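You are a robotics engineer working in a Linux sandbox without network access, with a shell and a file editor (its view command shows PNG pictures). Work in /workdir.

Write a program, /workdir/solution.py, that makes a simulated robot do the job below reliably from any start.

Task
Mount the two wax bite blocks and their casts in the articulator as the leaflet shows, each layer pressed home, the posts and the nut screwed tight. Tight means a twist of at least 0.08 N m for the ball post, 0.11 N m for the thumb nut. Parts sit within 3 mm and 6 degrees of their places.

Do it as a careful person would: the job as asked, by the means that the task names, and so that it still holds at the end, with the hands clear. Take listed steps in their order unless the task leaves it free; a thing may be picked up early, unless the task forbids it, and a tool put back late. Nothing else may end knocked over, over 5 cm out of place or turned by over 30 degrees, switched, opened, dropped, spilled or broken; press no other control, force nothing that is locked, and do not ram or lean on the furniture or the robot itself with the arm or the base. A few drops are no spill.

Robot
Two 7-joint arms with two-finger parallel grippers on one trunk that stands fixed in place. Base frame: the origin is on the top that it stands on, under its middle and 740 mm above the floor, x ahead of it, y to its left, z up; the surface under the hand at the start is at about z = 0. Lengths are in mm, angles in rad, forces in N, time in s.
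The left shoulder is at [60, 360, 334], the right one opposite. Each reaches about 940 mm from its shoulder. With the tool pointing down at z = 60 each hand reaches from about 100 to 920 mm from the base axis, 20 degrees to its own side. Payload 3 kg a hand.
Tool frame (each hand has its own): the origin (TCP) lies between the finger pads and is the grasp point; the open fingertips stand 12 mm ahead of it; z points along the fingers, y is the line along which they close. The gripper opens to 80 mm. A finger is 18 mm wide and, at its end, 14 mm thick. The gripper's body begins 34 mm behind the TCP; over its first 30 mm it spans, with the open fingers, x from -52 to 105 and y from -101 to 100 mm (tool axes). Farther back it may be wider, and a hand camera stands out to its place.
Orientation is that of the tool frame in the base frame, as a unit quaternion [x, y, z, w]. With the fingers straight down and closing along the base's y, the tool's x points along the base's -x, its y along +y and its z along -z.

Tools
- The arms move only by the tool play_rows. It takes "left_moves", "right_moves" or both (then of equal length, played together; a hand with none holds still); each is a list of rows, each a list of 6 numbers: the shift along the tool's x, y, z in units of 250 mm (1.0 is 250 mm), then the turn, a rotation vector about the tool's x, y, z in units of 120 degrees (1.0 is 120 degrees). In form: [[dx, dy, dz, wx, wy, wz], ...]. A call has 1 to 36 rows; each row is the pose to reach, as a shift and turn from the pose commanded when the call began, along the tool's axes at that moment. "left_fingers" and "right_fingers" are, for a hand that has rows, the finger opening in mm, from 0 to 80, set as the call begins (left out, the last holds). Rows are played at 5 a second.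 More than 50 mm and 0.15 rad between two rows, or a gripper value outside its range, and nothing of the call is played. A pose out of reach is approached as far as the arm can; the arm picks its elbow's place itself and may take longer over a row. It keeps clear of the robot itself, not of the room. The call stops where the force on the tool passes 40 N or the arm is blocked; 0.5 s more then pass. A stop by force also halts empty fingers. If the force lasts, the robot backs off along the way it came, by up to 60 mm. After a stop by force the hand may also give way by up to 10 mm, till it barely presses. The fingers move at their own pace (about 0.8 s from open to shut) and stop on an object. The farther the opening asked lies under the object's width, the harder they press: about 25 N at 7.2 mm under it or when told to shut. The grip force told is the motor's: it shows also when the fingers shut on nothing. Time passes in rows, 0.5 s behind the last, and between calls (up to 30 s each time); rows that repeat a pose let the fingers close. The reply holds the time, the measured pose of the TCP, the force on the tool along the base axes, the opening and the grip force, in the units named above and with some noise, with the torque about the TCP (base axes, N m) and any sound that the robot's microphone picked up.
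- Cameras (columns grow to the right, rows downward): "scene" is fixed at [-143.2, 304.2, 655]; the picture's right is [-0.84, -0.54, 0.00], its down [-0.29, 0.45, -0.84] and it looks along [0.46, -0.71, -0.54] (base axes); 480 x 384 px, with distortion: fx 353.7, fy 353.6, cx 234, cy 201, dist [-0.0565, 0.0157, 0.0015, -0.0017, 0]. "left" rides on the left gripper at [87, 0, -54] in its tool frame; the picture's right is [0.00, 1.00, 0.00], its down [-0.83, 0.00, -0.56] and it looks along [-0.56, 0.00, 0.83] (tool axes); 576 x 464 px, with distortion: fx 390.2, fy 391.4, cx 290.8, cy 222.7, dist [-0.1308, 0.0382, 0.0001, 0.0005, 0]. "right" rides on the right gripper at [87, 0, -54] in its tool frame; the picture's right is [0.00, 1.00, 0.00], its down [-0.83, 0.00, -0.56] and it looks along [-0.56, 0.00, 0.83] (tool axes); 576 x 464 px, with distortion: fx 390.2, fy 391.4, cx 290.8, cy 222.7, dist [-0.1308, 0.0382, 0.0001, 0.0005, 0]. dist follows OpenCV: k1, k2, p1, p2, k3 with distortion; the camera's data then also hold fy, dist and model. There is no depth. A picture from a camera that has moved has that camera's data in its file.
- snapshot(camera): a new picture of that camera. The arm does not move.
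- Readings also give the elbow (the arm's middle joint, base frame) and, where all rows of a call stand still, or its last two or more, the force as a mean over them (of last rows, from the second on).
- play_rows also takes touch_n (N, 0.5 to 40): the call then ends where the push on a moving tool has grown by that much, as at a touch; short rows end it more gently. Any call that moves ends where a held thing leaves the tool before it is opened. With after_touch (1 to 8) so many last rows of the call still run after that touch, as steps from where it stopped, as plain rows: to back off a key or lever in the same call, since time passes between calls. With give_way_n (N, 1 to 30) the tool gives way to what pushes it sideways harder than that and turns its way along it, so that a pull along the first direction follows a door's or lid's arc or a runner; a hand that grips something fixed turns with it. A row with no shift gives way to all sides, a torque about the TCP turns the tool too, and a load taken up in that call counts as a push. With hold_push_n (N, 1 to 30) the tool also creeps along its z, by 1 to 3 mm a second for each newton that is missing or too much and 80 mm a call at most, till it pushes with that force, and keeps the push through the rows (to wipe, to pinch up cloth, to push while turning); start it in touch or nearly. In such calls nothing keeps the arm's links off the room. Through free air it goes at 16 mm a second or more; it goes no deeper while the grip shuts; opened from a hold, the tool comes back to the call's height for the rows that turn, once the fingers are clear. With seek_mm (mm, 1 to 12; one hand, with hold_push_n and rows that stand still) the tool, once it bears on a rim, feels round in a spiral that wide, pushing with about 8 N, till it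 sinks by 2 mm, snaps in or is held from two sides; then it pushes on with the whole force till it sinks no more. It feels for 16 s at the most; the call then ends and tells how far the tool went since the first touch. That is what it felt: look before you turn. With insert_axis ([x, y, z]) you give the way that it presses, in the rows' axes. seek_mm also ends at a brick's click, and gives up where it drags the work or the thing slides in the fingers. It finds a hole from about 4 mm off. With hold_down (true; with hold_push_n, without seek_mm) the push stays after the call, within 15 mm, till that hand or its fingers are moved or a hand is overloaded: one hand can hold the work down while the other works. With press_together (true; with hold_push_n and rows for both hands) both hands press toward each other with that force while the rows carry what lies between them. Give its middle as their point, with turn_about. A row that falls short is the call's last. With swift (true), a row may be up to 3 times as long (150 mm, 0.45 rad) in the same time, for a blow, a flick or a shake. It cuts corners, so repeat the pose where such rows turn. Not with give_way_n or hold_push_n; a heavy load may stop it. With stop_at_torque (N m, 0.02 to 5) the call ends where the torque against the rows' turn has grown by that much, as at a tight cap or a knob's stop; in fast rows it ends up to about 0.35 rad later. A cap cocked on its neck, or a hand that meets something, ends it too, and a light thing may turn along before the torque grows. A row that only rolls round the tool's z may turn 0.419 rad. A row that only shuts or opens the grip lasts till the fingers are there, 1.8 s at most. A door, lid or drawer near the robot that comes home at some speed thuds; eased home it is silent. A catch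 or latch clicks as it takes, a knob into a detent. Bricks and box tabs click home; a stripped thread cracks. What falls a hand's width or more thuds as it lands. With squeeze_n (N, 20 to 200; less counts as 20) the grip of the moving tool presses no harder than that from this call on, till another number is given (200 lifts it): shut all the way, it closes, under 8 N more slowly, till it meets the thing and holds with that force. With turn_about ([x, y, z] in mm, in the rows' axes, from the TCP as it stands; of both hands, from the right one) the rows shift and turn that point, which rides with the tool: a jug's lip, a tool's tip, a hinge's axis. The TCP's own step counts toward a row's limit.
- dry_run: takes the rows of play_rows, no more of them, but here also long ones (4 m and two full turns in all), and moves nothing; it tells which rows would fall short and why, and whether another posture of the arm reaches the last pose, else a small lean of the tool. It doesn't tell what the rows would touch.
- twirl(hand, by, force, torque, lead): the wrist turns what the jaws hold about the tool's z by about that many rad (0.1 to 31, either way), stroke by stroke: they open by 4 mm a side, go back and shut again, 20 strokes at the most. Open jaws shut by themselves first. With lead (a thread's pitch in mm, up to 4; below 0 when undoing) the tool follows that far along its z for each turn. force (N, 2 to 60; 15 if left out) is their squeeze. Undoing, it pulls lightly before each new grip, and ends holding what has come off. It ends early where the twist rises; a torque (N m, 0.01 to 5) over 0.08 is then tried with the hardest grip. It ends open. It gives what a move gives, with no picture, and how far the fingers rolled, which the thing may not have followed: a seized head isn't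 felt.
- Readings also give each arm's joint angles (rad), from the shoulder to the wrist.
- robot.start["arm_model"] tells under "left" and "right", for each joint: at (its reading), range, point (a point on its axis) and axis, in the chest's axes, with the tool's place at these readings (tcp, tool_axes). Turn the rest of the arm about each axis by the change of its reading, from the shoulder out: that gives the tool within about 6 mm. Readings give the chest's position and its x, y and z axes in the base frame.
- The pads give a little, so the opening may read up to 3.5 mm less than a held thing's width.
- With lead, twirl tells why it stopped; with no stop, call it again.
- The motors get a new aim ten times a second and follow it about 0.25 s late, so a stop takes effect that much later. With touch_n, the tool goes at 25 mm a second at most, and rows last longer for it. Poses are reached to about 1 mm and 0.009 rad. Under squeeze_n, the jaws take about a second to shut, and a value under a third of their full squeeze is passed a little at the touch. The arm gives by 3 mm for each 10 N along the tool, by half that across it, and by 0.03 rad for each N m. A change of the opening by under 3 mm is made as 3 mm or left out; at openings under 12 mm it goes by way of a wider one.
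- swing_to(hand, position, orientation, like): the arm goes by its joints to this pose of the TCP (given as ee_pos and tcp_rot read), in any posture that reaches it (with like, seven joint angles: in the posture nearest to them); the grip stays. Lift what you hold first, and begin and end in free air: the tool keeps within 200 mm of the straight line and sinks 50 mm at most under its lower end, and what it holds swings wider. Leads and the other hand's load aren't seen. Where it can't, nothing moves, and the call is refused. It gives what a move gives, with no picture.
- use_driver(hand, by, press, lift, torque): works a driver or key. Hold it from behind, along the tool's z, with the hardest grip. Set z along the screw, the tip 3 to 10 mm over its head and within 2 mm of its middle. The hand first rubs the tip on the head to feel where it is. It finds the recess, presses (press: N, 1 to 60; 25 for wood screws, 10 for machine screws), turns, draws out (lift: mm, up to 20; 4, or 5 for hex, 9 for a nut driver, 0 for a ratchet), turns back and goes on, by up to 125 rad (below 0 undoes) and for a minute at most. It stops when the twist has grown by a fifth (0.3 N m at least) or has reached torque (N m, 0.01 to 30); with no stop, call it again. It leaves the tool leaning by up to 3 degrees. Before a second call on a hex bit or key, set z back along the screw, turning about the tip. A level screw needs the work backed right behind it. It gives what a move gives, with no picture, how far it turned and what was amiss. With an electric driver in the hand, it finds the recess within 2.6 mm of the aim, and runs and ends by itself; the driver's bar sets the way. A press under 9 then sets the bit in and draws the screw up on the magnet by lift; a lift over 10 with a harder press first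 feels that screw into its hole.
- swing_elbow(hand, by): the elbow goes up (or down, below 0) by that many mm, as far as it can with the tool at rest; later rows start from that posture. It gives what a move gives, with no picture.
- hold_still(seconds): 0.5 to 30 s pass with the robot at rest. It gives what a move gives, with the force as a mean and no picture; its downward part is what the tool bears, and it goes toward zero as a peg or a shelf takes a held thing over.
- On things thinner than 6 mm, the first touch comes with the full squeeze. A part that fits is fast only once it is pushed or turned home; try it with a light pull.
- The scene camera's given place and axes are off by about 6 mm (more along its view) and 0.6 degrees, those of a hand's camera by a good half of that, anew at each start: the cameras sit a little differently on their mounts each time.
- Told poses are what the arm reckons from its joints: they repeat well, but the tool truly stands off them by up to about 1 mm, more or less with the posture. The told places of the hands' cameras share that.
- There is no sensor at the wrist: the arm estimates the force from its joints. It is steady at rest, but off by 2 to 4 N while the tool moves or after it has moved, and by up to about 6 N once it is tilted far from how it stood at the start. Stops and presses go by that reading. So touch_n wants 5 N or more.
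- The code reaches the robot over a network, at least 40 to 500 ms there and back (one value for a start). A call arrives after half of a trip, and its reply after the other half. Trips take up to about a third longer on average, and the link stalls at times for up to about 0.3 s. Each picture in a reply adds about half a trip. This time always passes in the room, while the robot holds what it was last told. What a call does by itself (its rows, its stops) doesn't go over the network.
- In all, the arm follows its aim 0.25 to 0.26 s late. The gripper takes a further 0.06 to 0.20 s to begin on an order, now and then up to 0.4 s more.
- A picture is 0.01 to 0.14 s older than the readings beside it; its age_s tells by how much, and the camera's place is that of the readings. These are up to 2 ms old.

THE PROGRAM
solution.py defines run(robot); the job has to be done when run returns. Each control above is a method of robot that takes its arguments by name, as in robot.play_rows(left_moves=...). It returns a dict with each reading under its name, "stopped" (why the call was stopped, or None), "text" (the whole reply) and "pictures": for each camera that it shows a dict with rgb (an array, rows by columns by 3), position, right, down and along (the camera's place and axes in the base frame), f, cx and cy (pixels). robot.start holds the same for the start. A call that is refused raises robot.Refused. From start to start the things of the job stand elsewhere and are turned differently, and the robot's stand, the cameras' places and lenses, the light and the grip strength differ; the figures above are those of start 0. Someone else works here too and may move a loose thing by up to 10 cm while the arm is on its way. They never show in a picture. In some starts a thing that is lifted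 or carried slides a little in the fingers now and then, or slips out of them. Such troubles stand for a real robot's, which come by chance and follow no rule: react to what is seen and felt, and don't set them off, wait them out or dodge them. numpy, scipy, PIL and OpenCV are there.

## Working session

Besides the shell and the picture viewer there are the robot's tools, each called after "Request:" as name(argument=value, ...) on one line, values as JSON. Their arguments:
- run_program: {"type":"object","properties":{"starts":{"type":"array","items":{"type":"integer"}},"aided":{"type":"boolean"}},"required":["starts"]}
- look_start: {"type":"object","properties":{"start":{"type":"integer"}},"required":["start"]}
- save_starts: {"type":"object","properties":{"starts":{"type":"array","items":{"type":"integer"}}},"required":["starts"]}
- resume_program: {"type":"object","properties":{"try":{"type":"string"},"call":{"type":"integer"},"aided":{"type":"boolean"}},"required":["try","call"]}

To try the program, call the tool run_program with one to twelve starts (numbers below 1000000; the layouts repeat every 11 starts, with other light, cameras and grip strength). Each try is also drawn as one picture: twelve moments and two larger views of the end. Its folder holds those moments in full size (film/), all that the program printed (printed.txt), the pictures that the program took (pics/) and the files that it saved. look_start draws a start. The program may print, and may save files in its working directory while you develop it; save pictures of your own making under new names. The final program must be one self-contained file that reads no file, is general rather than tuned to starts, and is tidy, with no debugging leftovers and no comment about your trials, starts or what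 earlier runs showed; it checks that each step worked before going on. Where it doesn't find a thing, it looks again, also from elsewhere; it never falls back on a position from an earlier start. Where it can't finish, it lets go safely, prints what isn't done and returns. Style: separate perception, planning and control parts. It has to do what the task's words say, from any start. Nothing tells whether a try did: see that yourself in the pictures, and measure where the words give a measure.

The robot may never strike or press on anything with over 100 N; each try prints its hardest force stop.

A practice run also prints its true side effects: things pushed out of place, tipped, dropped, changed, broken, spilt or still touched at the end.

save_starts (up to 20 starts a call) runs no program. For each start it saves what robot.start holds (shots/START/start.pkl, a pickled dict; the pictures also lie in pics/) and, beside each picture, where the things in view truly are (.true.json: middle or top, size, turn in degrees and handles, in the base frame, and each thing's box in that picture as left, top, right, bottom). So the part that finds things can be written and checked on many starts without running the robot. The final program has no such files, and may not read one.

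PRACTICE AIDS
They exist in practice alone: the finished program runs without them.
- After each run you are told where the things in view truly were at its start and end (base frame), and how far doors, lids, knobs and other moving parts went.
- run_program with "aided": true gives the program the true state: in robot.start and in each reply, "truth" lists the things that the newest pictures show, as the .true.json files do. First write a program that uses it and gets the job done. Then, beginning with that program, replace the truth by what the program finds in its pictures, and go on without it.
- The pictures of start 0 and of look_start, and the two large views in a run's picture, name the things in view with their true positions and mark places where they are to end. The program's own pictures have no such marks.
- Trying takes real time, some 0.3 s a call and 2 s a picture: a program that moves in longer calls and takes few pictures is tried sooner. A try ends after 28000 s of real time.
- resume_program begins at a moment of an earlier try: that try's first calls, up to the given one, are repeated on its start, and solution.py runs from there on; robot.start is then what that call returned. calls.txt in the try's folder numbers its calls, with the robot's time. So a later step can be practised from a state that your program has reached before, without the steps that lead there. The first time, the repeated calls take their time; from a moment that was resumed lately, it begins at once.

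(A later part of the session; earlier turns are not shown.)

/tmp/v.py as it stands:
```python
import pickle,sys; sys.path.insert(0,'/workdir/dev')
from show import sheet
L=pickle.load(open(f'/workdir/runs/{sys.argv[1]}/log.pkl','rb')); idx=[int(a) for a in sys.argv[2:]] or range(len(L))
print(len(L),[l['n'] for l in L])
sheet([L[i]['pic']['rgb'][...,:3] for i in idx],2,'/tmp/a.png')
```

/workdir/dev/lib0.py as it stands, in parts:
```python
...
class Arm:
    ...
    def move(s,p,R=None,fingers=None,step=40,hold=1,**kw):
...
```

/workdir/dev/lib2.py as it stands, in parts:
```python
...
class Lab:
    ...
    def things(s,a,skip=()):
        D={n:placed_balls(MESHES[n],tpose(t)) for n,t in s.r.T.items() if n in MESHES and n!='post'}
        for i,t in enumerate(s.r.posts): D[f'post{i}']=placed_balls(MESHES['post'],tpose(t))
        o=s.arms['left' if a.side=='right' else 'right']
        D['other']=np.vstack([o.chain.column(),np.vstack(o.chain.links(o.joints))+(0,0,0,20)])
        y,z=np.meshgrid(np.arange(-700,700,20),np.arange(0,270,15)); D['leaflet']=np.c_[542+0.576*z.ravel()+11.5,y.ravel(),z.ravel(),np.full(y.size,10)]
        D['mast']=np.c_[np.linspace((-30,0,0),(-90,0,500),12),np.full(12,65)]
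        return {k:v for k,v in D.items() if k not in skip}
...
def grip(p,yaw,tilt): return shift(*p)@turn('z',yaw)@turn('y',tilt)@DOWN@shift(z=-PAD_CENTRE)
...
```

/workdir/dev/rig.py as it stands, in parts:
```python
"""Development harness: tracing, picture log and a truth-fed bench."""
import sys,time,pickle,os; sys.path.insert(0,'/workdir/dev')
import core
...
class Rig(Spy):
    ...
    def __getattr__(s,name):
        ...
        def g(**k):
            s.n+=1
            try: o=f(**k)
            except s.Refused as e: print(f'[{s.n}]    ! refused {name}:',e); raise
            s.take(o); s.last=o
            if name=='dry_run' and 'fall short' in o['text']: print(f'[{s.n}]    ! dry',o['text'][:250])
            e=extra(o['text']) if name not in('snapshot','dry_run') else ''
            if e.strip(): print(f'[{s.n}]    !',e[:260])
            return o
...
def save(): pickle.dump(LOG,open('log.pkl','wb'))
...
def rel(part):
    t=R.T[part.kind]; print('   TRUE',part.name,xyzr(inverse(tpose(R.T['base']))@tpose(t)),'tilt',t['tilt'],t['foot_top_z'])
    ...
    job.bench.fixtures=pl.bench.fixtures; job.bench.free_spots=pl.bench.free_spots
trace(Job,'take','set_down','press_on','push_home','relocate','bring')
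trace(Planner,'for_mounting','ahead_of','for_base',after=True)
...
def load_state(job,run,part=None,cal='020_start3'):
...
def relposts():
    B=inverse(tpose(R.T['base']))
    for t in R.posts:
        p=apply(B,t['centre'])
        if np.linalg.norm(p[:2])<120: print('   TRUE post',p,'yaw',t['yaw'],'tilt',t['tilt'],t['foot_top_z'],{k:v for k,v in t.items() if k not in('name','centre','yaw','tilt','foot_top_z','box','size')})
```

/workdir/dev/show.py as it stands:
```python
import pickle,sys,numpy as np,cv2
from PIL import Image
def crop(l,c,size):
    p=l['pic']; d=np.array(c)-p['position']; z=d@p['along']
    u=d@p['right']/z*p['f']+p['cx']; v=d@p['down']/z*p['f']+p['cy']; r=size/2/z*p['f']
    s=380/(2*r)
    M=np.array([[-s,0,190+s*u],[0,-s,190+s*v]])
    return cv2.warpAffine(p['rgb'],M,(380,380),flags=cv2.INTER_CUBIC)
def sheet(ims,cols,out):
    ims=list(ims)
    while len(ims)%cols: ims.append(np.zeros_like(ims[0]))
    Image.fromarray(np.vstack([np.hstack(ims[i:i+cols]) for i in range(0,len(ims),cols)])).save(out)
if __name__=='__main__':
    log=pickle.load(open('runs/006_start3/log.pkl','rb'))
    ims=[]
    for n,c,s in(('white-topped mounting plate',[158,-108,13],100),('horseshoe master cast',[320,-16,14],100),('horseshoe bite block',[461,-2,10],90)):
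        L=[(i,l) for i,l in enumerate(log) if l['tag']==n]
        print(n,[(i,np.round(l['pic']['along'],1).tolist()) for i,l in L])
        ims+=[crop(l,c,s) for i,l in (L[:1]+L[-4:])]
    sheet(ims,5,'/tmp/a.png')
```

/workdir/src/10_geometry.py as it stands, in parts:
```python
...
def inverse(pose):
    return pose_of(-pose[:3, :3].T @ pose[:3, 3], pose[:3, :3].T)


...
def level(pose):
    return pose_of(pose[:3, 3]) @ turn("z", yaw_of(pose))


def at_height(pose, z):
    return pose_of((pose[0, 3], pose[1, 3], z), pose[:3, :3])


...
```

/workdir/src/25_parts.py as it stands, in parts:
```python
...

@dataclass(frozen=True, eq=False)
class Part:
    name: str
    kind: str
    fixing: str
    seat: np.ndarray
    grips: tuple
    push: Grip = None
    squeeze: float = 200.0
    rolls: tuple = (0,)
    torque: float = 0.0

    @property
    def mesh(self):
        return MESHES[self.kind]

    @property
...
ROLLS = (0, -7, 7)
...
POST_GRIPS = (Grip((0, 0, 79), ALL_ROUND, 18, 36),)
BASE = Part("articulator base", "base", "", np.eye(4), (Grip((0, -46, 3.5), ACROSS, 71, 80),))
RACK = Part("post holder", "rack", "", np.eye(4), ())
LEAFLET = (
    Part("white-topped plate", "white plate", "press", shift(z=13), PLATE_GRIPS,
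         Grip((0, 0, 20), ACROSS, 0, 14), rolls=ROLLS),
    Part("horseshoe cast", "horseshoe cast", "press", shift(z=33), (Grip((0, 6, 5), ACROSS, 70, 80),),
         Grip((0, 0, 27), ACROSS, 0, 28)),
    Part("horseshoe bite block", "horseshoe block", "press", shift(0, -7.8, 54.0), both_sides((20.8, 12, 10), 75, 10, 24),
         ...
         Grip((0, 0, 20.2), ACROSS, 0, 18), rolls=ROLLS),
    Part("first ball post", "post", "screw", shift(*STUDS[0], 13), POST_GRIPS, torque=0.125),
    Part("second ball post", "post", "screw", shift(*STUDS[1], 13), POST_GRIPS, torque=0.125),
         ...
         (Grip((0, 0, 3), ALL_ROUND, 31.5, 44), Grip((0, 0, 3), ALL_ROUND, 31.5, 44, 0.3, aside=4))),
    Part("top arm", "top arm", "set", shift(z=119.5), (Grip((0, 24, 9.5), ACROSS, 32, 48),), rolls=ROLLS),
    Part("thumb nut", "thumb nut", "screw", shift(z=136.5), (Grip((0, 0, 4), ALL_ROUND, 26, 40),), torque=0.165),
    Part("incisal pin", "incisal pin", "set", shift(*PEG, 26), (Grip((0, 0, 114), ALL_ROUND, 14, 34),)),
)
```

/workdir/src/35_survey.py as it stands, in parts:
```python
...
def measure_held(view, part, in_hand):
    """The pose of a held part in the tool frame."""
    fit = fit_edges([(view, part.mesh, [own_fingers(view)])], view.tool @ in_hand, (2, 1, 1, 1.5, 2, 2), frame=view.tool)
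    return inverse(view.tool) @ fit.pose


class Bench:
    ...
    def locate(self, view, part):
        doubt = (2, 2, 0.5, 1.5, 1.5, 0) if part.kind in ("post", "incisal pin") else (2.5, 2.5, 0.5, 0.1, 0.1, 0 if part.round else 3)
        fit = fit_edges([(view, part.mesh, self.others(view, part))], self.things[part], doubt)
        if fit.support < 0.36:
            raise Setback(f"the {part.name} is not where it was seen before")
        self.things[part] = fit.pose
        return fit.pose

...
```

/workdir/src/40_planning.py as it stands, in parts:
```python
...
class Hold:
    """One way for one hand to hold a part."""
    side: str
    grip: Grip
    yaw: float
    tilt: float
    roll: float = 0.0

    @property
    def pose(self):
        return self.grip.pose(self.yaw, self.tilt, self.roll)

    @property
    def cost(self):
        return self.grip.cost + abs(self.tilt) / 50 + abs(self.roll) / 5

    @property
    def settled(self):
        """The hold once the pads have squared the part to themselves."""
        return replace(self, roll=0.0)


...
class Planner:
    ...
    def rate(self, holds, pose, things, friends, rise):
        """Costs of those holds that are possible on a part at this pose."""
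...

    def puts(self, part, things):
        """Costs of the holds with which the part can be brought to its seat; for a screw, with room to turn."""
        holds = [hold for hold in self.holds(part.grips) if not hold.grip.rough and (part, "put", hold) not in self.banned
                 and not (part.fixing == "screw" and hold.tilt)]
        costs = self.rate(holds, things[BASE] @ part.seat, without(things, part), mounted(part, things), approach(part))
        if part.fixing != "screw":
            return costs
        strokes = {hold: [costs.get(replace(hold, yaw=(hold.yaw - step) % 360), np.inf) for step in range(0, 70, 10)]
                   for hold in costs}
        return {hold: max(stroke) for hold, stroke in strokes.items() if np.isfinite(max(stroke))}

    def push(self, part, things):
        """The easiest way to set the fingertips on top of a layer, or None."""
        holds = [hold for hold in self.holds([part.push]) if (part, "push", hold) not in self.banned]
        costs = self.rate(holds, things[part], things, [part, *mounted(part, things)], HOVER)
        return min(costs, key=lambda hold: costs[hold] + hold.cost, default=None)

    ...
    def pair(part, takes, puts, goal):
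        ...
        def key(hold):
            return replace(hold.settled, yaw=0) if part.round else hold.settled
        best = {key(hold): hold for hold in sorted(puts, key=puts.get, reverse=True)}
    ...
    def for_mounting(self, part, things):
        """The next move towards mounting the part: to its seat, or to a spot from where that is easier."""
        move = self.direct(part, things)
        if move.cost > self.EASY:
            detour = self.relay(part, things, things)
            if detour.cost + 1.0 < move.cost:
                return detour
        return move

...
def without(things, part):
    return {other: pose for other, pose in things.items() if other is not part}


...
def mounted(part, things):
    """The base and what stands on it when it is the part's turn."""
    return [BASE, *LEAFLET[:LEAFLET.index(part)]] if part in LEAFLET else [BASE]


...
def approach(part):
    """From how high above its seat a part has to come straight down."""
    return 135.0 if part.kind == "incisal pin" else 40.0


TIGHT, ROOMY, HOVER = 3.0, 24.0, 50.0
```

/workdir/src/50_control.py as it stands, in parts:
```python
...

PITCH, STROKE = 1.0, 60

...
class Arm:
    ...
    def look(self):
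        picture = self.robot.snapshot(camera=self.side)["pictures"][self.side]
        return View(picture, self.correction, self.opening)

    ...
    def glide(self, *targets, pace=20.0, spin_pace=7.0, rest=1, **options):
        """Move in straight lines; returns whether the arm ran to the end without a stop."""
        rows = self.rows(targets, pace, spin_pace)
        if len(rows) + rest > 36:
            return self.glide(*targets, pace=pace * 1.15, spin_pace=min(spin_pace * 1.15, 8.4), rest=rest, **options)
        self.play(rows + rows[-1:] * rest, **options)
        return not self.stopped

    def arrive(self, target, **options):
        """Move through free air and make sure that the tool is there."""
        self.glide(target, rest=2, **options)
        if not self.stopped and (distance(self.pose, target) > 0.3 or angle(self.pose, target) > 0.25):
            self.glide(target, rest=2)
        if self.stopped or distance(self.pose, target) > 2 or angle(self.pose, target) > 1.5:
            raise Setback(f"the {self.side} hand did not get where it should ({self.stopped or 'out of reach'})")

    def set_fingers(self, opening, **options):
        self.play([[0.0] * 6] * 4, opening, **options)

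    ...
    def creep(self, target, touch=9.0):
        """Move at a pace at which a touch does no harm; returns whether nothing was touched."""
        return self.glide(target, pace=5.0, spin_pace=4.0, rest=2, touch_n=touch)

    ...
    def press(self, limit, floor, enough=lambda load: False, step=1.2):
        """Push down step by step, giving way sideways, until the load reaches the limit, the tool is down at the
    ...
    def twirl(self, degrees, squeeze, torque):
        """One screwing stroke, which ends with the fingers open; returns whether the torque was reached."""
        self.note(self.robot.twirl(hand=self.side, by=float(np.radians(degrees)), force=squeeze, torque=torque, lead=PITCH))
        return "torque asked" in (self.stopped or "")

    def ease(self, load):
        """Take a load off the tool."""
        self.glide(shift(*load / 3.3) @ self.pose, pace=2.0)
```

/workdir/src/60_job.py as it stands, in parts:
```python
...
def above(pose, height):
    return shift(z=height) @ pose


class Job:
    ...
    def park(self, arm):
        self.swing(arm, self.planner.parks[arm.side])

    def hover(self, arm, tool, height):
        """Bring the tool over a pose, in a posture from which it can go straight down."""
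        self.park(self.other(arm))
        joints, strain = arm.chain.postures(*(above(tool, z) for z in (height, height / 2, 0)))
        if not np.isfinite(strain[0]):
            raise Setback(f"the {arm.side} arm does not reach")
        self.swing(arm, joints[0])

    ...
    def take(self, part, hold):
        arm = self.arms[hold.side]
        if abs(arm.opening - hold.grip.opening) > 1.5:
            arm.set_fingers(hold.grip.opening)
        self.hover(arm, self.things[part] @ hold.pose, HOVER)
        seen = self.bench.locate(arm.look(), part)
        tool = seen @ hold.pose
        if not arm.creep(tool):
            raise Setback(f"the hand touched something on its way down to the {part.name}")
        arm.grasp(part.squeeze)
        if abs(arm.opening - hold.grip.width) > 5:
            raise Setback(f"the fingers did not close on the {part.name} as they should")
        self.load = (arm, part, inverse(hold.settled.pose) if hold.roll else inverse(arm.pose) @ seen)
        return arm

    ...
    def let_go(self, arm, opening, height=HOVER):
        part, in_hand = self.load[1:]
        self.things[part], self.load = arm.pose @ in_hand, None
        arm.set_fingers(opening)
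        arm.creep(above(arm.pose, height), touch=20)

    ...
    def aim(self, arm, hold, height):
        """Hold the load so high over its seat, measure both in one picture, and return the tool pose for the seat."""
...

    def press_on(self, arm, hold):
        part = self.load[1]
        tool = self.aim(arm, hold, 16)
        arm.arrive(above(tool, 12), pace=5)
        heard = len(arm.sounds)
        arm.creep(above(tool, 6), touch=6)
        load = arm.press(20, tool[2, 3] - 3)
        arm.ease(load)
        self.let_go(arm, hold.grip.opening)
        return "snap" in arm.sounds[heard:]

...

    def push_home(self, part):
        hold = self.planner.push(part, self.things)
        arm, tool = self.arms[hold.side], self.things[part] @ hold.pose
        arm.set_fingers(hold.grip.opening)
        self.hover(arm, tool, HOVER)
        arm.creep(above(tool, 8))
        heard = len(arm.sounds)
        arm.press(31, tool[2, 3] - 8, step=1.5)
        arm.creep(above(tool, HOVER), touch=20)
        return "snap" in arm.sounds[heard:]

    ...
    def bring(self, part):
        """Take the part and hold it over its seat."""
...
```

View /tmp/a.png

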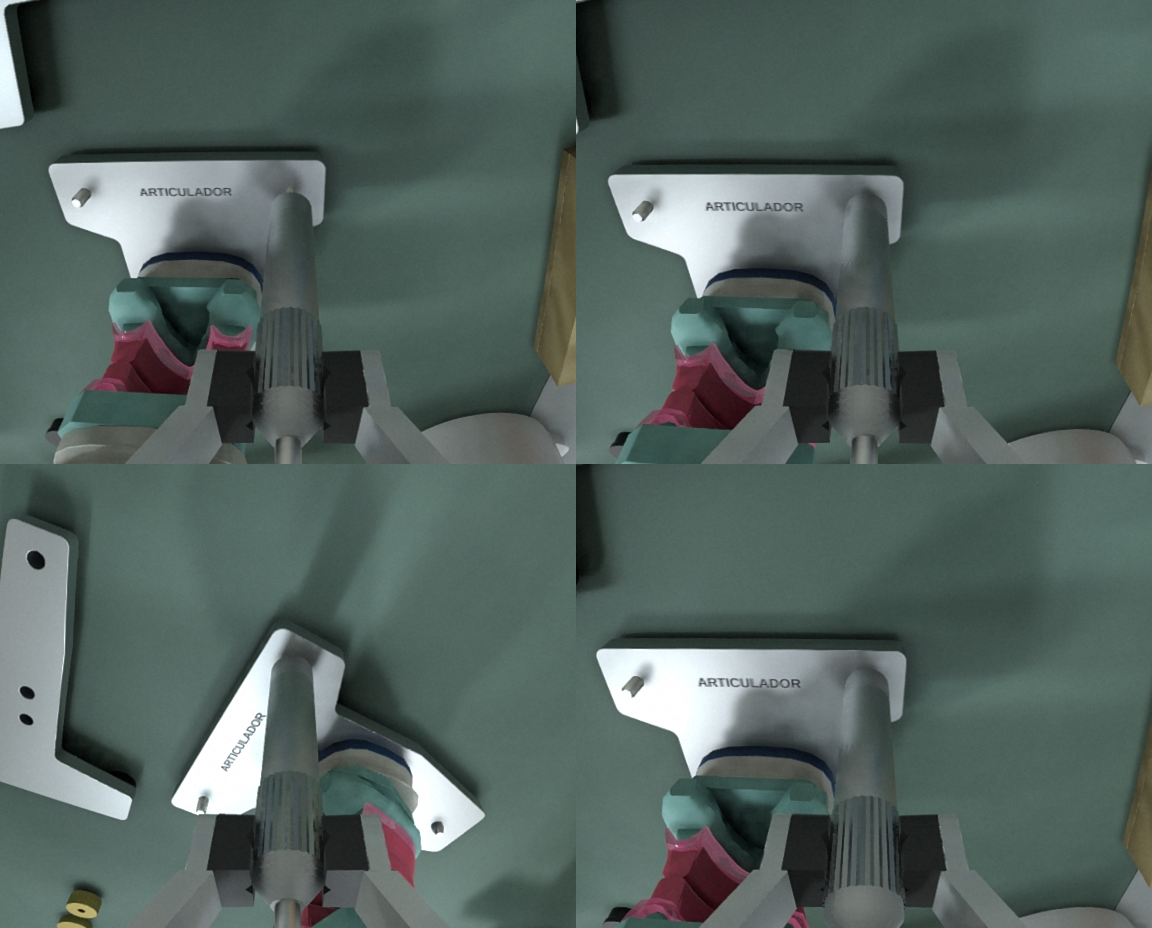

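View /workdir/runs/029_start3/film.png

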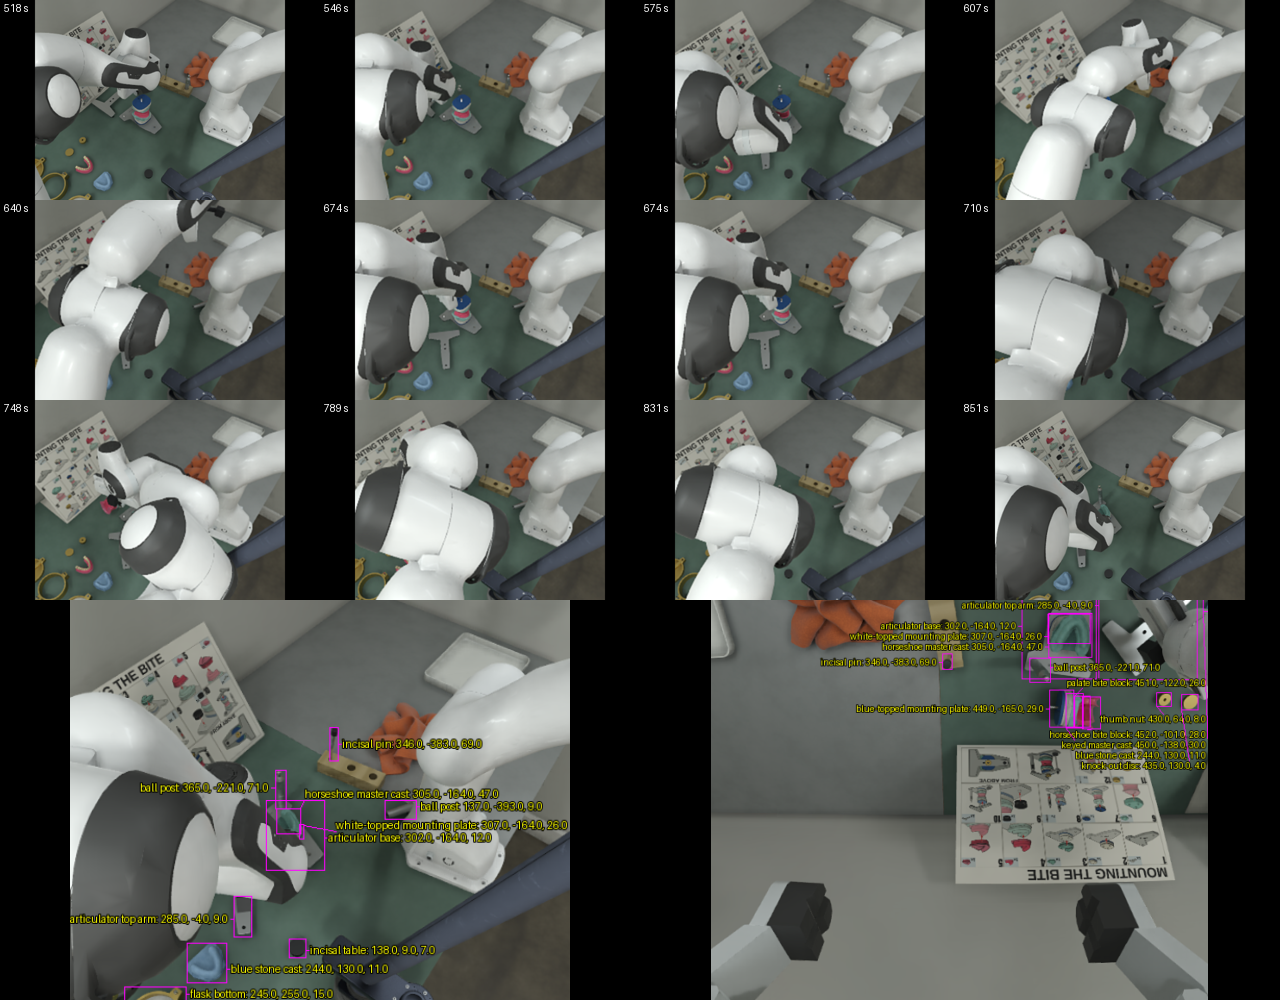

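```bash
cd /workdir && paste runs/028_start3/calls.txt runs/029_start3/calls.txt | awk '{d=$2-$6; if (NR%6==0 || (d-p>1.0||p-d>1.0)) print $1,$2,$4,$6,d; p=d}' | sed -n 30,110p; ls runs/029_start3/film
```

```text
180 326.3 play_rows 326.3 0
186 341.1 play_rows 341.1 0
192 349.4 play_rows 349.4 0
198 357.6 play_rows 357.6 0
204 369.1 snapshot 369.1 0
210 389.1 snapshot 389.1 0
216 410.9 snapshot 410.9 0
222 433.9 snapshot 433.9 0
228 457.1 snapshot 457.1 0
234 479.8 snapshot 479.8 0
240 502.5 snapshot 502.5 0
246 531.9 play_rows 531.9 0
252 546.3 snapshot 546.3 0
258 563.5 swing_to 563.5 0
264 573.8 play_rows 573.8 0
270 587.3 play_rows 587.3 0
276 605.2 play_rows 605.2 0
280 617.0 swing_to 614.1 2.9
282 620.8 snapshot 617.9 2.9
288 630.8 play_rows 626.8 4
292 644.3 play_rows 639.6 4.7
294 656.4 play_rows 651.9 4.5
300 670.8 play_rows 666.3 4.5
306 684.1 play_rows 679.6 4.5
312 692.3 play_rows 687.8 4.5
317 703.7 twirl 695.5 8.2
318 706.3 play_rows 698.1 8.2
319 713.2 twirl 700.4 12.8
321 722.6 twirl 705.1 17.5
323 732.0 twirl 710.0 22
324 734.6 play_rows 712.3 22.3
325 740.9 twirl 714.6 26.3
326 743.5 play_rows 715.5 28
327 750.3 twirl 717.8 32.5
328 752.9 play_rows 718.8 34.1
329 759.5 twirl 721.0 38.5
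330 762.1 play_rows 722.0 40.1
331 769.0 twirl 724.3 44.7
332 771.6 play_rows 725.3 46.3
333 778.2 twirl 727.5 50.7
334 780.7 play_rows 728.5 52.2
335 787.6 twirl 730.8 56.8
336 790.3 play_rows 731.9 58.4
337 797.2 twirl 734.2 63
338 799.9 play_rows 735.2 64.7
339 806.7 twirl 737.5 69.2
340 809.3 play_rows 738.4 70.9
341 816.2 twirl 740.7 75.5
342 818.8 play_rows 741.7 77.1
343 825.6 twirl 743.9 81.7
344 828.2 play_rows 744.9 83.3
345 835.0 twirl 747.1 87.9
346 837.6 play_rows 748.1 89.5
347 844.2 twirl 750.4 93.8
348 846.7 play_rows 751.3 95.4
349 853.6 twirl 753.6 100
350 856.2 play_rows 754.5 101.7
351 870.9 twirl 756.8 114.1
353 875.8 play_rows 760.3 115.5
354 876.1 snapshot 760.6 115.5
357 887.4 swing_to 768.8 118.6
360 893.8 play_rows 774.0 119.8
366 905.9 play_rows 785.2 120.7
372 916.4 snapshot 795.7 120.7
378 925.2 play_rows 804.6 120.6
384 933.4 play_rows 812.8 120.6
390 941.7 play_rows 821.0 120.7
394 949.8 play_rows 826.8 123
395 950.1 snapshot 828.2 121.9
396 829.5 play_rows  829.5
397 830.9 play_rows  830.9
398 832.3 play_rows  832.3
399 833.7 play_rows  833.7
400 835.0 play_rows  835
401 836.4 play_rows  836.4
402 836.7 snapshot  836.7
403 838.1 play_rows  838.1
404 840.0 play_rows  840
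405 843.2 play_rows  843.2
407 846.1 play_rows  846.1
408 849.2 swing_to  849.2
00_518s.png
01_546s.png
02_575s.png
03_607s.png
04_640s.png
05_674s.png
06_674s.png
07_710s.png
08_748s.png
09_789s.png
10_831s.png
11_851s.png
```

```bash
cd /workdir && paste runs/028_start3/calls.txt runs/029_start3/calls.txt | sed -n 268,296p; head -3 runs/028_start3/calls.txt; ls runs/028_start3 runs/029_start3; ls runs/028_start3/pics
```

```text
268 579.5 s play_rows	268 579.5 s play_rows
269 582.9 s play_rows	269 582.9 s play_rows
270 587.3 s play_rows	270 587.3 s play_rows
271 590.6 s play_rows	271 590.6 s play_rows
272 597.9 s swing_to	272 597.9 s swing_to
273 599.7 s play_rows	273 599.7 s play_rows
274 600.0 s snapshot	274 600.0 s snapshot
275 603.3 s play_rows	275 603.3 s play_rows
276 605.2 s play_rows	276 605.2 s play_rows
277 606.8 s play_rows	277 606.8 s play_rows
278 610.1 s play_rows	278 610.1 s play_rows
279 613.9 s play_rows	279 613.9 s play_rows
280 617.0 s swing_to	280 614.1 s swing_to
281 620.5 s play_rows	281 617.7 s play_rows
282 620.8 s snapshot	282 617.9 s snapshot
283 624.0 s play_rows	283 620.1 s play_rows
284 625.4 s play_rows	284 621.5 s play_rows
285 626.7 s play_rows	285 622.8 s play_rows
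286 628.1 s play_rows	286 624.1 s play_rows
287 629.5 s play_rows	287 625.5 s play_rows
288 630.8 s play_rows	288 626.8 s play_rows
289 632.1 s play_rows	289 628.2 s play_rows
290 634.1 s play_rows	290 631.0 s play_rows
291 637.3 s play_rows	291 634.2 s play_rows
292 644.3 s play_rows	292 639.6 s play_rows
293 651.5 s swing_to	293 647.1 s swing_to
294 656.4 s play_rows	294 651.9 s play_rows
295 656.6 s snapshot	295 652.2 s snapshot
296 660.1 s play_rows	296 655.6 s play_rows
1 3.0 s swing_to
2 5.3 s swing_to
3 7.5 s play_rows
runs/028_start3:
calls.txt
film
film.png
log.pkl
pics
printed.txt
solution.py
state.pkl

runs/029_start3:
calls.txt
film
film.png
log.pkl
pics
printed.txt
solution.py
303_left.json
303_left.png
312_left.json
312_left.png
327_left.json
327_left.png
335_left.json
335_left.png
349_left.json
349_left.png
359_left.json
359_left.png
414_left.json
414_left.png
419_left.json
419_left.png
433_left.json
433_left.png
457_left.json
457_left.png
```

```bash
cd /workdir && python3 - <<'EOF'
import re
p='src/25_parts.py'; s=open(p).read()
a=s.index('@dataclass(frozen=True, eq=False)\nclass Part'); b=s.index('    @property\n    def mesh')
s=s[:a]+'''@dataclass(frozen=True, eq=False)
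class Part:
    """The seat is the part's pose in the base's frame; from lead_in above it on, the part may meet what guides it.
    It goes down with the given force. A layer has a push, the place for the fingertips; a screw has a torque."""
    name: str
    kind: str
    seat: np.ndarray
    grips: tuple
    push: Grip = None
    torque: float = 0.0
    lead_in: float = 6.0
    force: float = 20.0
    squeeze: float = 200.0
    rolls: tuple = (0,)

'''+s[b:]
s=s.replace('"base", "", np','"base", np').replace('"rack", "", np','"rack", np').replace('"press", ','').replace('"screw", ','').replace('"set", ','')
s=s.replace('POST_GRIPS, torque=0.125','POST_GRIPS, torque=0.125, lead_in=10, force=5')
s=s.replace('torque=0.165','torque=0.165, lead_in=10, force=5')
s=s.replace('32, 48),), rolls=ROLLS','32, 48),), lead_in=17.5, rolls=ROLLS')
s=s.replace('14, 34),)),','14, 34),), lead_in=111, force=4),')
open(p,'w').write(s)
p='src/40_planning.py'; s=open(p).read()
a=s.index('    def puts(self'); b=s.index('    def push(self')
s=s[:a]+'''    def puts(self, part, things):
        """Costs of the holds with which the part can be brought to its seat."""
        holds = [hold for hold in self.holds(part.grips, part.rolls)
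                 if not hold.grip.rough and (part, "put", hold) not in self.banned]
        return self.rate(holds, things[BASE] @ part.seat, without(things, part), mounted(part, things), approach(part))

    def turning(self, part, things):
        """The easiest upright hold on a screw that stands on its stud, and the stroke for which there is room; or None."""
        holds = [hold for hold in self.holds(part.grips) if not hold.tilt and (part, "turn", hold) not in self.banned]
        costs = self.rate(holds, things[BASE] @ part.seat, without(things, part), mounted(part, things), HOVER)
        strokes = {(hold, stroke): 60 / stroke + max(costs.get(replace(hold, yaw=(hold.yaw - step) % 360), np.inf)
                                                     for step in range(0, stroke + 1, 10))
                   for hold in costs for stroke in (30, 60, 90)}
        return min((way for way in strokes if np.isfinite(strokes[way])), key=strokes.get, default=None)

'''+s[b:]
s=s.replace('''
    @property
    def settled(self):
        """The hold once the pads have squared the part to themselves."""
        return replace(self, roll=0.0)
''','')
s=s.replace('replace(hold.settled, yaw=0) if part.round else hold.settled','replace(hold, yaw=0) if part.round else hold').replace('hold.settled','hold')
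s=s.replace('''    return 135.0 if part.kind == "incisal pin" else 40.0''','''    return part.lead_in + 30''')
s=s.replace("if move.cost > self.EASY:","if move.cost > self.EASY and part.kind not in (\"post\", \"incisal pin\"):")
open(p,'w').write(s)
p='src/50_control.py'; s=open(p).read()
s=s.replace('PITCH, STROKE = 1.0, 60','PITCH = 1.0')
open(p,'w').write(s)
p='src/35_survey.py'; s=open(p).read()
s=s.replace('(2, 1, 1, 1.5, 2, 2)','(2, 1, 1, 2.5, 2, 2)')
open(p,'w').write(s)
p='src/60_job.py'; s=open(p).read()
s=s.replace("inverse(hold.settled.pose) if hold.roll else inverse(arm.pose) @ seen","inverse(arm.pose) @ seen")
a=s.index('    def press_on(self'); b=s.index('    def push_home(self')
s=s[:a]+'''    def put_on(self, arm, hold):
        part = self.load[1]
        tool = self.aim(arm, hold, part.lead_in + 8)
        arm.arrive(above(tool, part.lead_in + 5), pace=5)
        heard = len(arm.sounds)
        arm.creep(above(tool, part.lead_in), touch=6)
        if part.lead_in > 30:
            arm.press(part.force, tool[2, 3] + part.lead_in - 10, step=1.5)
            arm.glide(at_height(arm.pose, tool[2, 3] + 4), pace=3, touch_n=7)
        load = arm.press(part.force, tool[2, 3] - 3)
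        arm.ease(load)
        self.let_go(arm, hold.grip.opening)
        return "snap" in arm.sounds[heard:]

    def tighten(self, part):
        hold, stroke = self.planner.turning(part, self.things)
        print('   turning', hold.side, hold.yaw, stroke)
        arm = self.arms[hold.side]
        if abs(arm.opening - hold.grip.opening) > 1.5:
            arm.set_fingers(hold.grip.opening)
        self.hover(arm, self.things[part] @ hold.pose, HOVER)
        self.things[part] = above(self.things[BASE] @ part.seat, 3)
        start = at_height(level(self.bench.locate(arm.look(), part)), self.things[BASE][2, 3] + part.seat[2, 3] + 3)
        start = start @ hold.pose
        arm.creep(start)
        for turned in range(stroke, 1800, stroke):
            if arm.twirl(stroke, 20, part.torque):
                break
            arm.roll_to(above(start, -min(3, turned * PITCH / 360)))
        arm.set_fingers(hold.grip.opening)
        arm.creep(above(arm.pose, HOVER), touch=20)

'''+s[b:]
open(p,'w').write(s)
p='src/50_control.py'; s=open(p).read()
s=s.replace('''    def ease(self, load):''','''    def roll_to(self, target):
        self.glide(target, spin_pace=8.4)

    def ease(self, load):''')
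open(p,'w').write(s)
p='dev/rig.py'; s=open(p).read()
s=s.replace("'press_on','push_home'","'put_on','tighten','push_home'")
s=s.replace("if e.strip(): print","if e.strip() and not(name=='twirl' and 'stopped' not in e): print")
open(p,'w').write(s)
EOF
cat > solution.py <<'EOF'
import sys; sys.path.insert(0,'/workdir/dev')
import rig
from rig import *
def run(robot):
    R=rig.start(robot,245); job=Job(R); part=LEAFLET[6]; arm,hold=load_state(job,'023_start3',part)
    try:
        job.let_go(arm,36); job.things[part]=job.things[BASE]@part.seat
        for part in LEAFLET[7:]:
            arm,hold=job.bring(part); job.put_on(arm,hold); arm.look()
            relposts() if part.kind=='post' else rel(part)
            if part.torque: job.tighten(part); arm.look(); relposts() if part.kind=='post' else rel(part)
            job.things[part]=job.things[BASE]@part.seat
        job.park(arm)
    finally: rig.save()
EOF
```

```text
(no output)
```

Request:
resume_program(try="026_start3", call=245, aided=true)

```text
start 3: the program ran to its end; ended at 1361 s after 317 calls; force stops 0; side effects: none; picture: runs/030_start3/film.png
truly, at the start (base frame, mm): articulator base middle [302.0, -163.0, 12.0], turned -96.0 degrees; articulator top arm middle [475.0, -162.0, 9.0], turned 0.0 degrees; incisal pin middle [346.0, -383.0, 69.0], turned -81.0 degrees; white-topped mounting plate middle [158.0, -108.0, 13.0], turned -81.0 degrees; horseshoe master cast middle [320.0, -16.0, 14.0], turned -98.0 degrees; horseshoe bite block middle [461.0, -2.0, 10.0], turned -78.0 degrees; palate bite block middle [212.0, -298.0, 10.0], turned -100.0 degrees; keyed master cast middle [343.0, -299.0, 13.0], turned -88.0 degrees; blue-topped mounting plate middle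 [477.0, -305.0, 19.0], turned -71.0 degrees; ball post middle [241.0, -399.0, 64.0], turned 99.0 degrees; ball post middle [295.0, -390.0, 64.0], turned 99.0 degrees; incisal table middle [138.0, 9.0, 7.0], turned 115.0 degrees; thumb nut middle [430.0, 64.0, 8.0], turned 90.0 degrees; post holder middle [295.0, -390.0, 17.0], turned -81.0 degrees; bite leaflet middle [642.0, -160.0, 133.0], turned -90.0 degrees; orange towel middle [251.0, -583.0, 18.0], its own corners [[272.0, -569.0, 3.0], [321.0, -685.0, 12.0], [185.0, -613.0, 6.0], [235.0, -440.0, 3.0]], 34% lying open
truly, at the end (base frame, mm): articulator base middle [302.0, -163.0, 12.0], turned -96.0 degrees; articulator top arm middle [304.0, -164.0, 128.0], turned -96.0 degrees; incisal pin middle [239.0, -156.0, 90.0], turned 102.0 degrees; white-topped mounting plate middle [307.0, -163.0, 26.0], turned -96.0 degrees; horseshoe master cast middle [306.0, -163.0, 47.0], turned -96.0 degrees; horseshoe bite block middle [300.0, -162.0, 64.0], turned -100.0 degrees; palate bite block middle [300.0, -162.0, 85.0], turned -101.0 degrees; keyed master cast middle [306.0, -163.0, 100.0], turned -101.0 degrees; blue-topped mounting plate middle [306.0, -163.0, 127.0], turned -100.0 degrees; ball post middle [376.0, -121.0, 71.0], turned 42.0 degrees; ball post middle [365.0, -220.0, 71.0], turned 114.0 degrees; incisal table middle [239.0, -156.0, 20.0], turned 7.0 degrees; thumb nut middle [306.0, -163.0, 145.0], turned 57.0 degrees
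    0.    0. ] tilt 0 [119.0, 137.0]
[412] bring thumb nut
[412] for_mounting thumb nut . -> <0.0 l w26 y180 t0 r0 > l w26 y250 t0 r0 @[ 305.7 -163.   136.6] -96> 3s
[412] take thumb nut l w26 y180 t0 r0
      fit locate s=0.95 n=138 d=[ 0.5  0.7  0.2  0.  -0.   0. ] sd=[0.2 0.  0.2 0.1 0.1 0. ]
[419]    grasp w=25.2 f=30.7
[422] put_on left l w26 y250 t0 r0
      fit measure_held s=0.96 n=162 d=[ 0.4 -0.7 -0.7 -0.8  0.3 -0.3] sd=[0.2 0.  0.1 0.2 0.2 1.2]
      fit locate_articulator s=0.78 n=1064 d=[ 0.2  0.2 -0.4  0.  -0.1  0.5] sd=[0.2 0.1 0.1 0.  0.1 0.1]
[432]    press over floor 12.5:2(1) 10.2:0(1) 10.1:2(1) 10.0:4(1) 10.0:7(2)
   TRUE thumb nut [ -0.4  -1.  142.    0.    0.   71. ] tilt 0 [142.0, 157.0]
[436] tighten thumb nut
   turning left 310 90
      fit locate s=0.88 n=138 d=[ 0.5  0.2  2.8 -0.   0.  -0. ] sd=[0.2 0.1 0.2 0.1 0.1 0. ]
   TRUE thumb nut [ -0.5  -0.  138.    0.    0.  153. ] tilt 0 [138.0, 153.0]
[480] bring incisal pin
[480] for_mounting incisal pin . -> <0.2 l w14 y190 t10 r0 > l w14 y30 t10 r0 @[ 239.1 -156.5   25.1] -96> 5s
[480] take incisal pin l w14 y190 t10 r0
      fit locate s=0.84 n=111 d=[ 4.   5.5 -0.8  4.1 -2.3 -0. ] sd=[1.  0.3 0.4 0.2 0.5 0. ]
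[486]    grasp w=12.9 f=30.4
[488] put_on left l w14 y30 t10 r0
      fit measure_held s=0.80 n=164 d=[ 1.5  0.6 -0.9  0.2 -1.1  0.2] sd=[0.3 0.1 0.2 0.3 0.1 1.5]
      fit locate_articulator s=0.71 n=1359 d=[-0.3 -0.1  0.7 -0.2  0.2 -0.2] sd=[0.1 0.2 0.3 0.1 0.1 0.1]
[496]    ! heard: pop
[496]    press over floor 9.1:2(0) 7.7:3(1) 7.2:3(1)
[497]    ! heard: snap, snap | stopped in row 2 (left hand): the force on the tool changed by as much as was asked; the commanded pose now lies on the row's line, as far along as the tool got
[557]    press over floor 108.8:-0(1) 107.8:-0(2) 106.7:0(2) 105.7:0(2) 104.5:1(1) 102.0:0(1) 100.9:0(1) 100.1:0(2) 98.8:0(2) 97.7:1(2) 96.8:1(2) 95.5:0(2) 94.4:-0(2) 93.3:-1(2) 91.9:-0(2) 90.7:-0(2) 89.6:-0(2) 88.4:1(2) 86.8:1(2) 85.8:1(2) 84.7:1(2) 83.1:1(2) 82.2:1(2) 80.8:0(2) 79.6:0(1) 78.5:0(1) 77.6:-0(2) 76.3:-0(1) 75.2:-1(1) 74.2:-1(1) 71.7:-2(1) 70.7:-2(1) 69.7:-1(2) 68.4:-1(2) 67.7:-0(3) 66.3:-0(2) 65.4:-1(3) 63.8:-1(2) 62.7:-0(1) 61.3:-0(1) 60.3:-1(1) 58.7:-1(1) 57.8:-1(1) 56.5:-1(2) 54.9:-1(3) 54.1:-2(2) 52.8:-1(1) 51.9:-1(1) 50.8:-0(2) 49.3:-0(1) 48.1:0(2) 47.1:0(2) 45.8:-1(3) 44.4:-0(3) 43.4:-0(3) 42.1:-0(4) 40.7:-1(3) 39.4:-1(4) 38.6:-1(3) 37.5:-1(3)
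   TRUE incisal pin [  -0.4  -68.4   26.    -0.    -0.  -162. ] tilt 0 [26.0, 153.0]
```

```bash
cd /workdir; cut -c1-260 runs/030_start3/printed.txt | head -40
```

```text
[247] bring second ball post
[247] ahead_of second ball post . -> (top arm, <3.2 r w32 y90 t0 r-7 > r w32 y90 t0 r-7 @[270. -10.   0.] -135>) 2s
[247] relocate top arm <3.2 r w32 y90 t0 r-7 > r w32 y90 t0 r-7 @[270. -10.   0.] -135>
[247] take top arm r w32 y90 t0 r-7
      fit locate s=0.97 n=521 d=[ 0.5 -0.3 -0.1  0.1  0.   0. ] sd=[0.  0.1 0.1 0.1 0.1 0. ]
[254]    grasp w=31.6 f=30.9
[255] set_down right r w32 y90 t0 r-7 [ 270.  -10.    0. -135.    0.]
      fit measure_held s=0.93 n=484 d=[ 0.5 -1.1 -0.3 -0.1 -0.2  0.1] sd=[0.1 0.  0.1 0.1 0.1 0. ]
[265]    press over floor 6.4:0(1) 5.9:0(1) 4.4:-1(2) 4.1:4(2) 4.1:7(3)
[268] for_mounting second ball post . -> <0.7 l w18 y290 t18 r0 > l w18 y90 t18 r0 @[ 375.4 -120.    13.4] -96> 2s
[268] take second ball post l w18 y290 t18 r0
      fit locate s=0.66 n=107 d=[ 0.8  0.1 -0.1 -0.1 -0.  -0. ] sd=[0.2 0.3 0.4 0.2 0.1 0. ]
[274]    grasp w=17.0 f=30.9
[278] put_on left l w18 y90 t18 r0
      fit measure_held s=0.61 n=155 d=[ 1.   0.1 -1.5  0.1  0.1  0.7] sd=[0.3 0.  0.2 0.4 0.1 1.3]
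      fit locate_articulator s=0.69 n=1114 d=[ 1.3 -0.5 -0.2 -0.1 -0.1 -0.1] sd=[0.1 0.1 0.2 0.  0.  0.1]
[286]    press over floor 14.6:1(0) 14.5:3(0) 14.5:7(0)
   TRUE post [-50.5  64.1  74. ] yaw 33.0 tilt 0 [16.0, 132.0] {}
   TRUE post [50.1 63.6 71. ] yaw 114.0 tilt 0 [13.0, 129.0] {}
[290] tighten second ball post
   turning left 350 60
      fit locate s=0.66 n=161 d=[ 0.2  0.5  0.4  0.1 -0.  -0. ] sd=[0.2 0.1 0.3 0.1 0.2 0. ]
[330]    ! fingers rolled: 0.89 | strokes: 2 | stopped: the twist at the wrist rose to the torque asked for
   TRUE post [-49.5  64.2  71. ] yaw 42.0 tilt 0 [13.0, 129.0] {}
   TRUE post [50.1 63.6 71. ] yaw 114.0 tilt 0 [13.0, 129.0] {}
[333] bring incisal table
[333] for_mounting incisal table . -> <2.5 l w32a y160 t47 r0 > l w32a y270 t47 r0 @[ 238.3 -157.1   12.8] -96> 4s
[333] take incisal table l w32a y160 t47 r0
      fit locate s=0.91 n=98 d=[ 0.8  0.5  0.2  0.   0.  -0. ] sd=[0.  0.  0.2 0.1 0.1 0. ]
[341]    grasp w=29.9 f=30.9
[344]    ! refused swing_to: it found no way there; nothing moved
[350] put_on left l w32a y270 t47 r0
      fit measure_held s=0.83 n=103 d=[ 1.  -0.1  0.7  0.1 -0.5 -0.4] sd=[0.1 0.2 0.2 1.  1.3 1.1]
      fit locate_articulator s=0.62 n=1529 d=[-0.6  0.7  0.5  0.3  0.1 -0.7] sd=[0.1 0.1 0.1 0.  0.  0.1]
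[364]    ! heard: snap
[364]    press over floor 7.7:0(1) 6.5:1(0) 5.5:0(2) 4.9:4(1) 4.8:6(1) 4.8:9(1) 4.7:12(0) 4.6:14(1) 3.6:18(3)
   TRUE incisal table [ -0.4 -68.4  13.    0.    0.  103. ] tilt 0 [13.0, 26.0]
[368] bring top arm
[368] for_mounting top arm . -> <0.0 l w32 y90 t0 r0 > l w32 y90 t0 r0 @[ 306.  -163.6  119.9] -97> 1s
[368] take top arm l w32 y90 t0 r0
```

```bash
cd /workdir; cut -c1-330 runs/030_start3/printed.txt | sed -n 40,56p; python3 /tmp/v.py 030_start3 -6 -5 -4 -3 -2 -1
```

```text
[368] take top arm l w32 y90 t0 r0
      fit locate s=0.96 n=520 d=[ 0.5  0.  -0.2  0.  -0.   0.1] sd=[0.  0.1 0.1 0.1 0.1 0. ]
[376]    grasp w=31.6 f=31.6
[380] put_on left l w32 y90 t0 r0
      fit measure_held s=0.93 n=493 d=[-0.  -0.2 -0.2  0.1 -0.1 -0.1] sd=[0.1 0.  0.1 0.1 0.1 0. ]
      fit locate_articulator s=0.76 n=288 d=[-0.6  0.1 -0.3  0.1  0.   0.6] sd=[0.1 0.2 0.1 0.1 0.1 0. ]
[408]    press over floor 19.3:0(1) 17.9:0(1) 17.2:-0(1) 15.6:-1(0) 14.5:1(1) 13.5:1(1) 12.0:2(1) 10.5:1(1) 9.7:1(1) 8.2:1(0) 7.4:1(0) 5.8:1(0) 5.0:1(1) 3.6:2(1) 3.4:3(1) 3.3:6(1) 3.3:8(2) 3.3:12(1) 3.3:14(1) 3.2:16(2) 3.3:17(1) 3.2:19(1) 3.3:22(1)
   TRUE top arm [ -0.2  -0.5 119.    0.    0.    0. ] tilt 0 [119.0, 137.0]
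[412] bring thumb nut
[412] for_mounting thumb nut . -> <0.0 l w26 y180 t0 r0 > l w26 y250 t0 r0 @[ 305.7 -163.   136.6] -96> 3s
[412] take thumb nut l w26 y180 t0 r0
      fit locate s=0.95 n=138 d=[ 0.5  0.7  0.2  0.  -0.   0. ] sd=[0.2 0.  0.2 0.1 0.1 0. ]
[419]    grasp w=25.2 f=30.7
[422] put_on left l w26 y250 t0 r0
      fit measure_held s=0.96 n=162 d=[ 0.4 -0.7 -0.7 -0.8  0.3 -0.3] sd=[0.2 0.  0.1 0.2 0.2 1.2]
      fit locate_articulator s=0.78 n=1064 d=[ 0.2  0.2 -0.4  0.  -0.1  0.5] sd=[0.2 0.1 0.1 0.  0.1 0.1]
[432]    press over floor 12.5:2(1) 10.2:0(1) 10.1:2(1) 10.0:4(1) 10.0:7(2)
21 [251, 259, 271, 280, 290, 294, 333, 338, 352, 368, 373, 382, 412, 416, 424, 436, 438, 480, 483, 490, 561]
```

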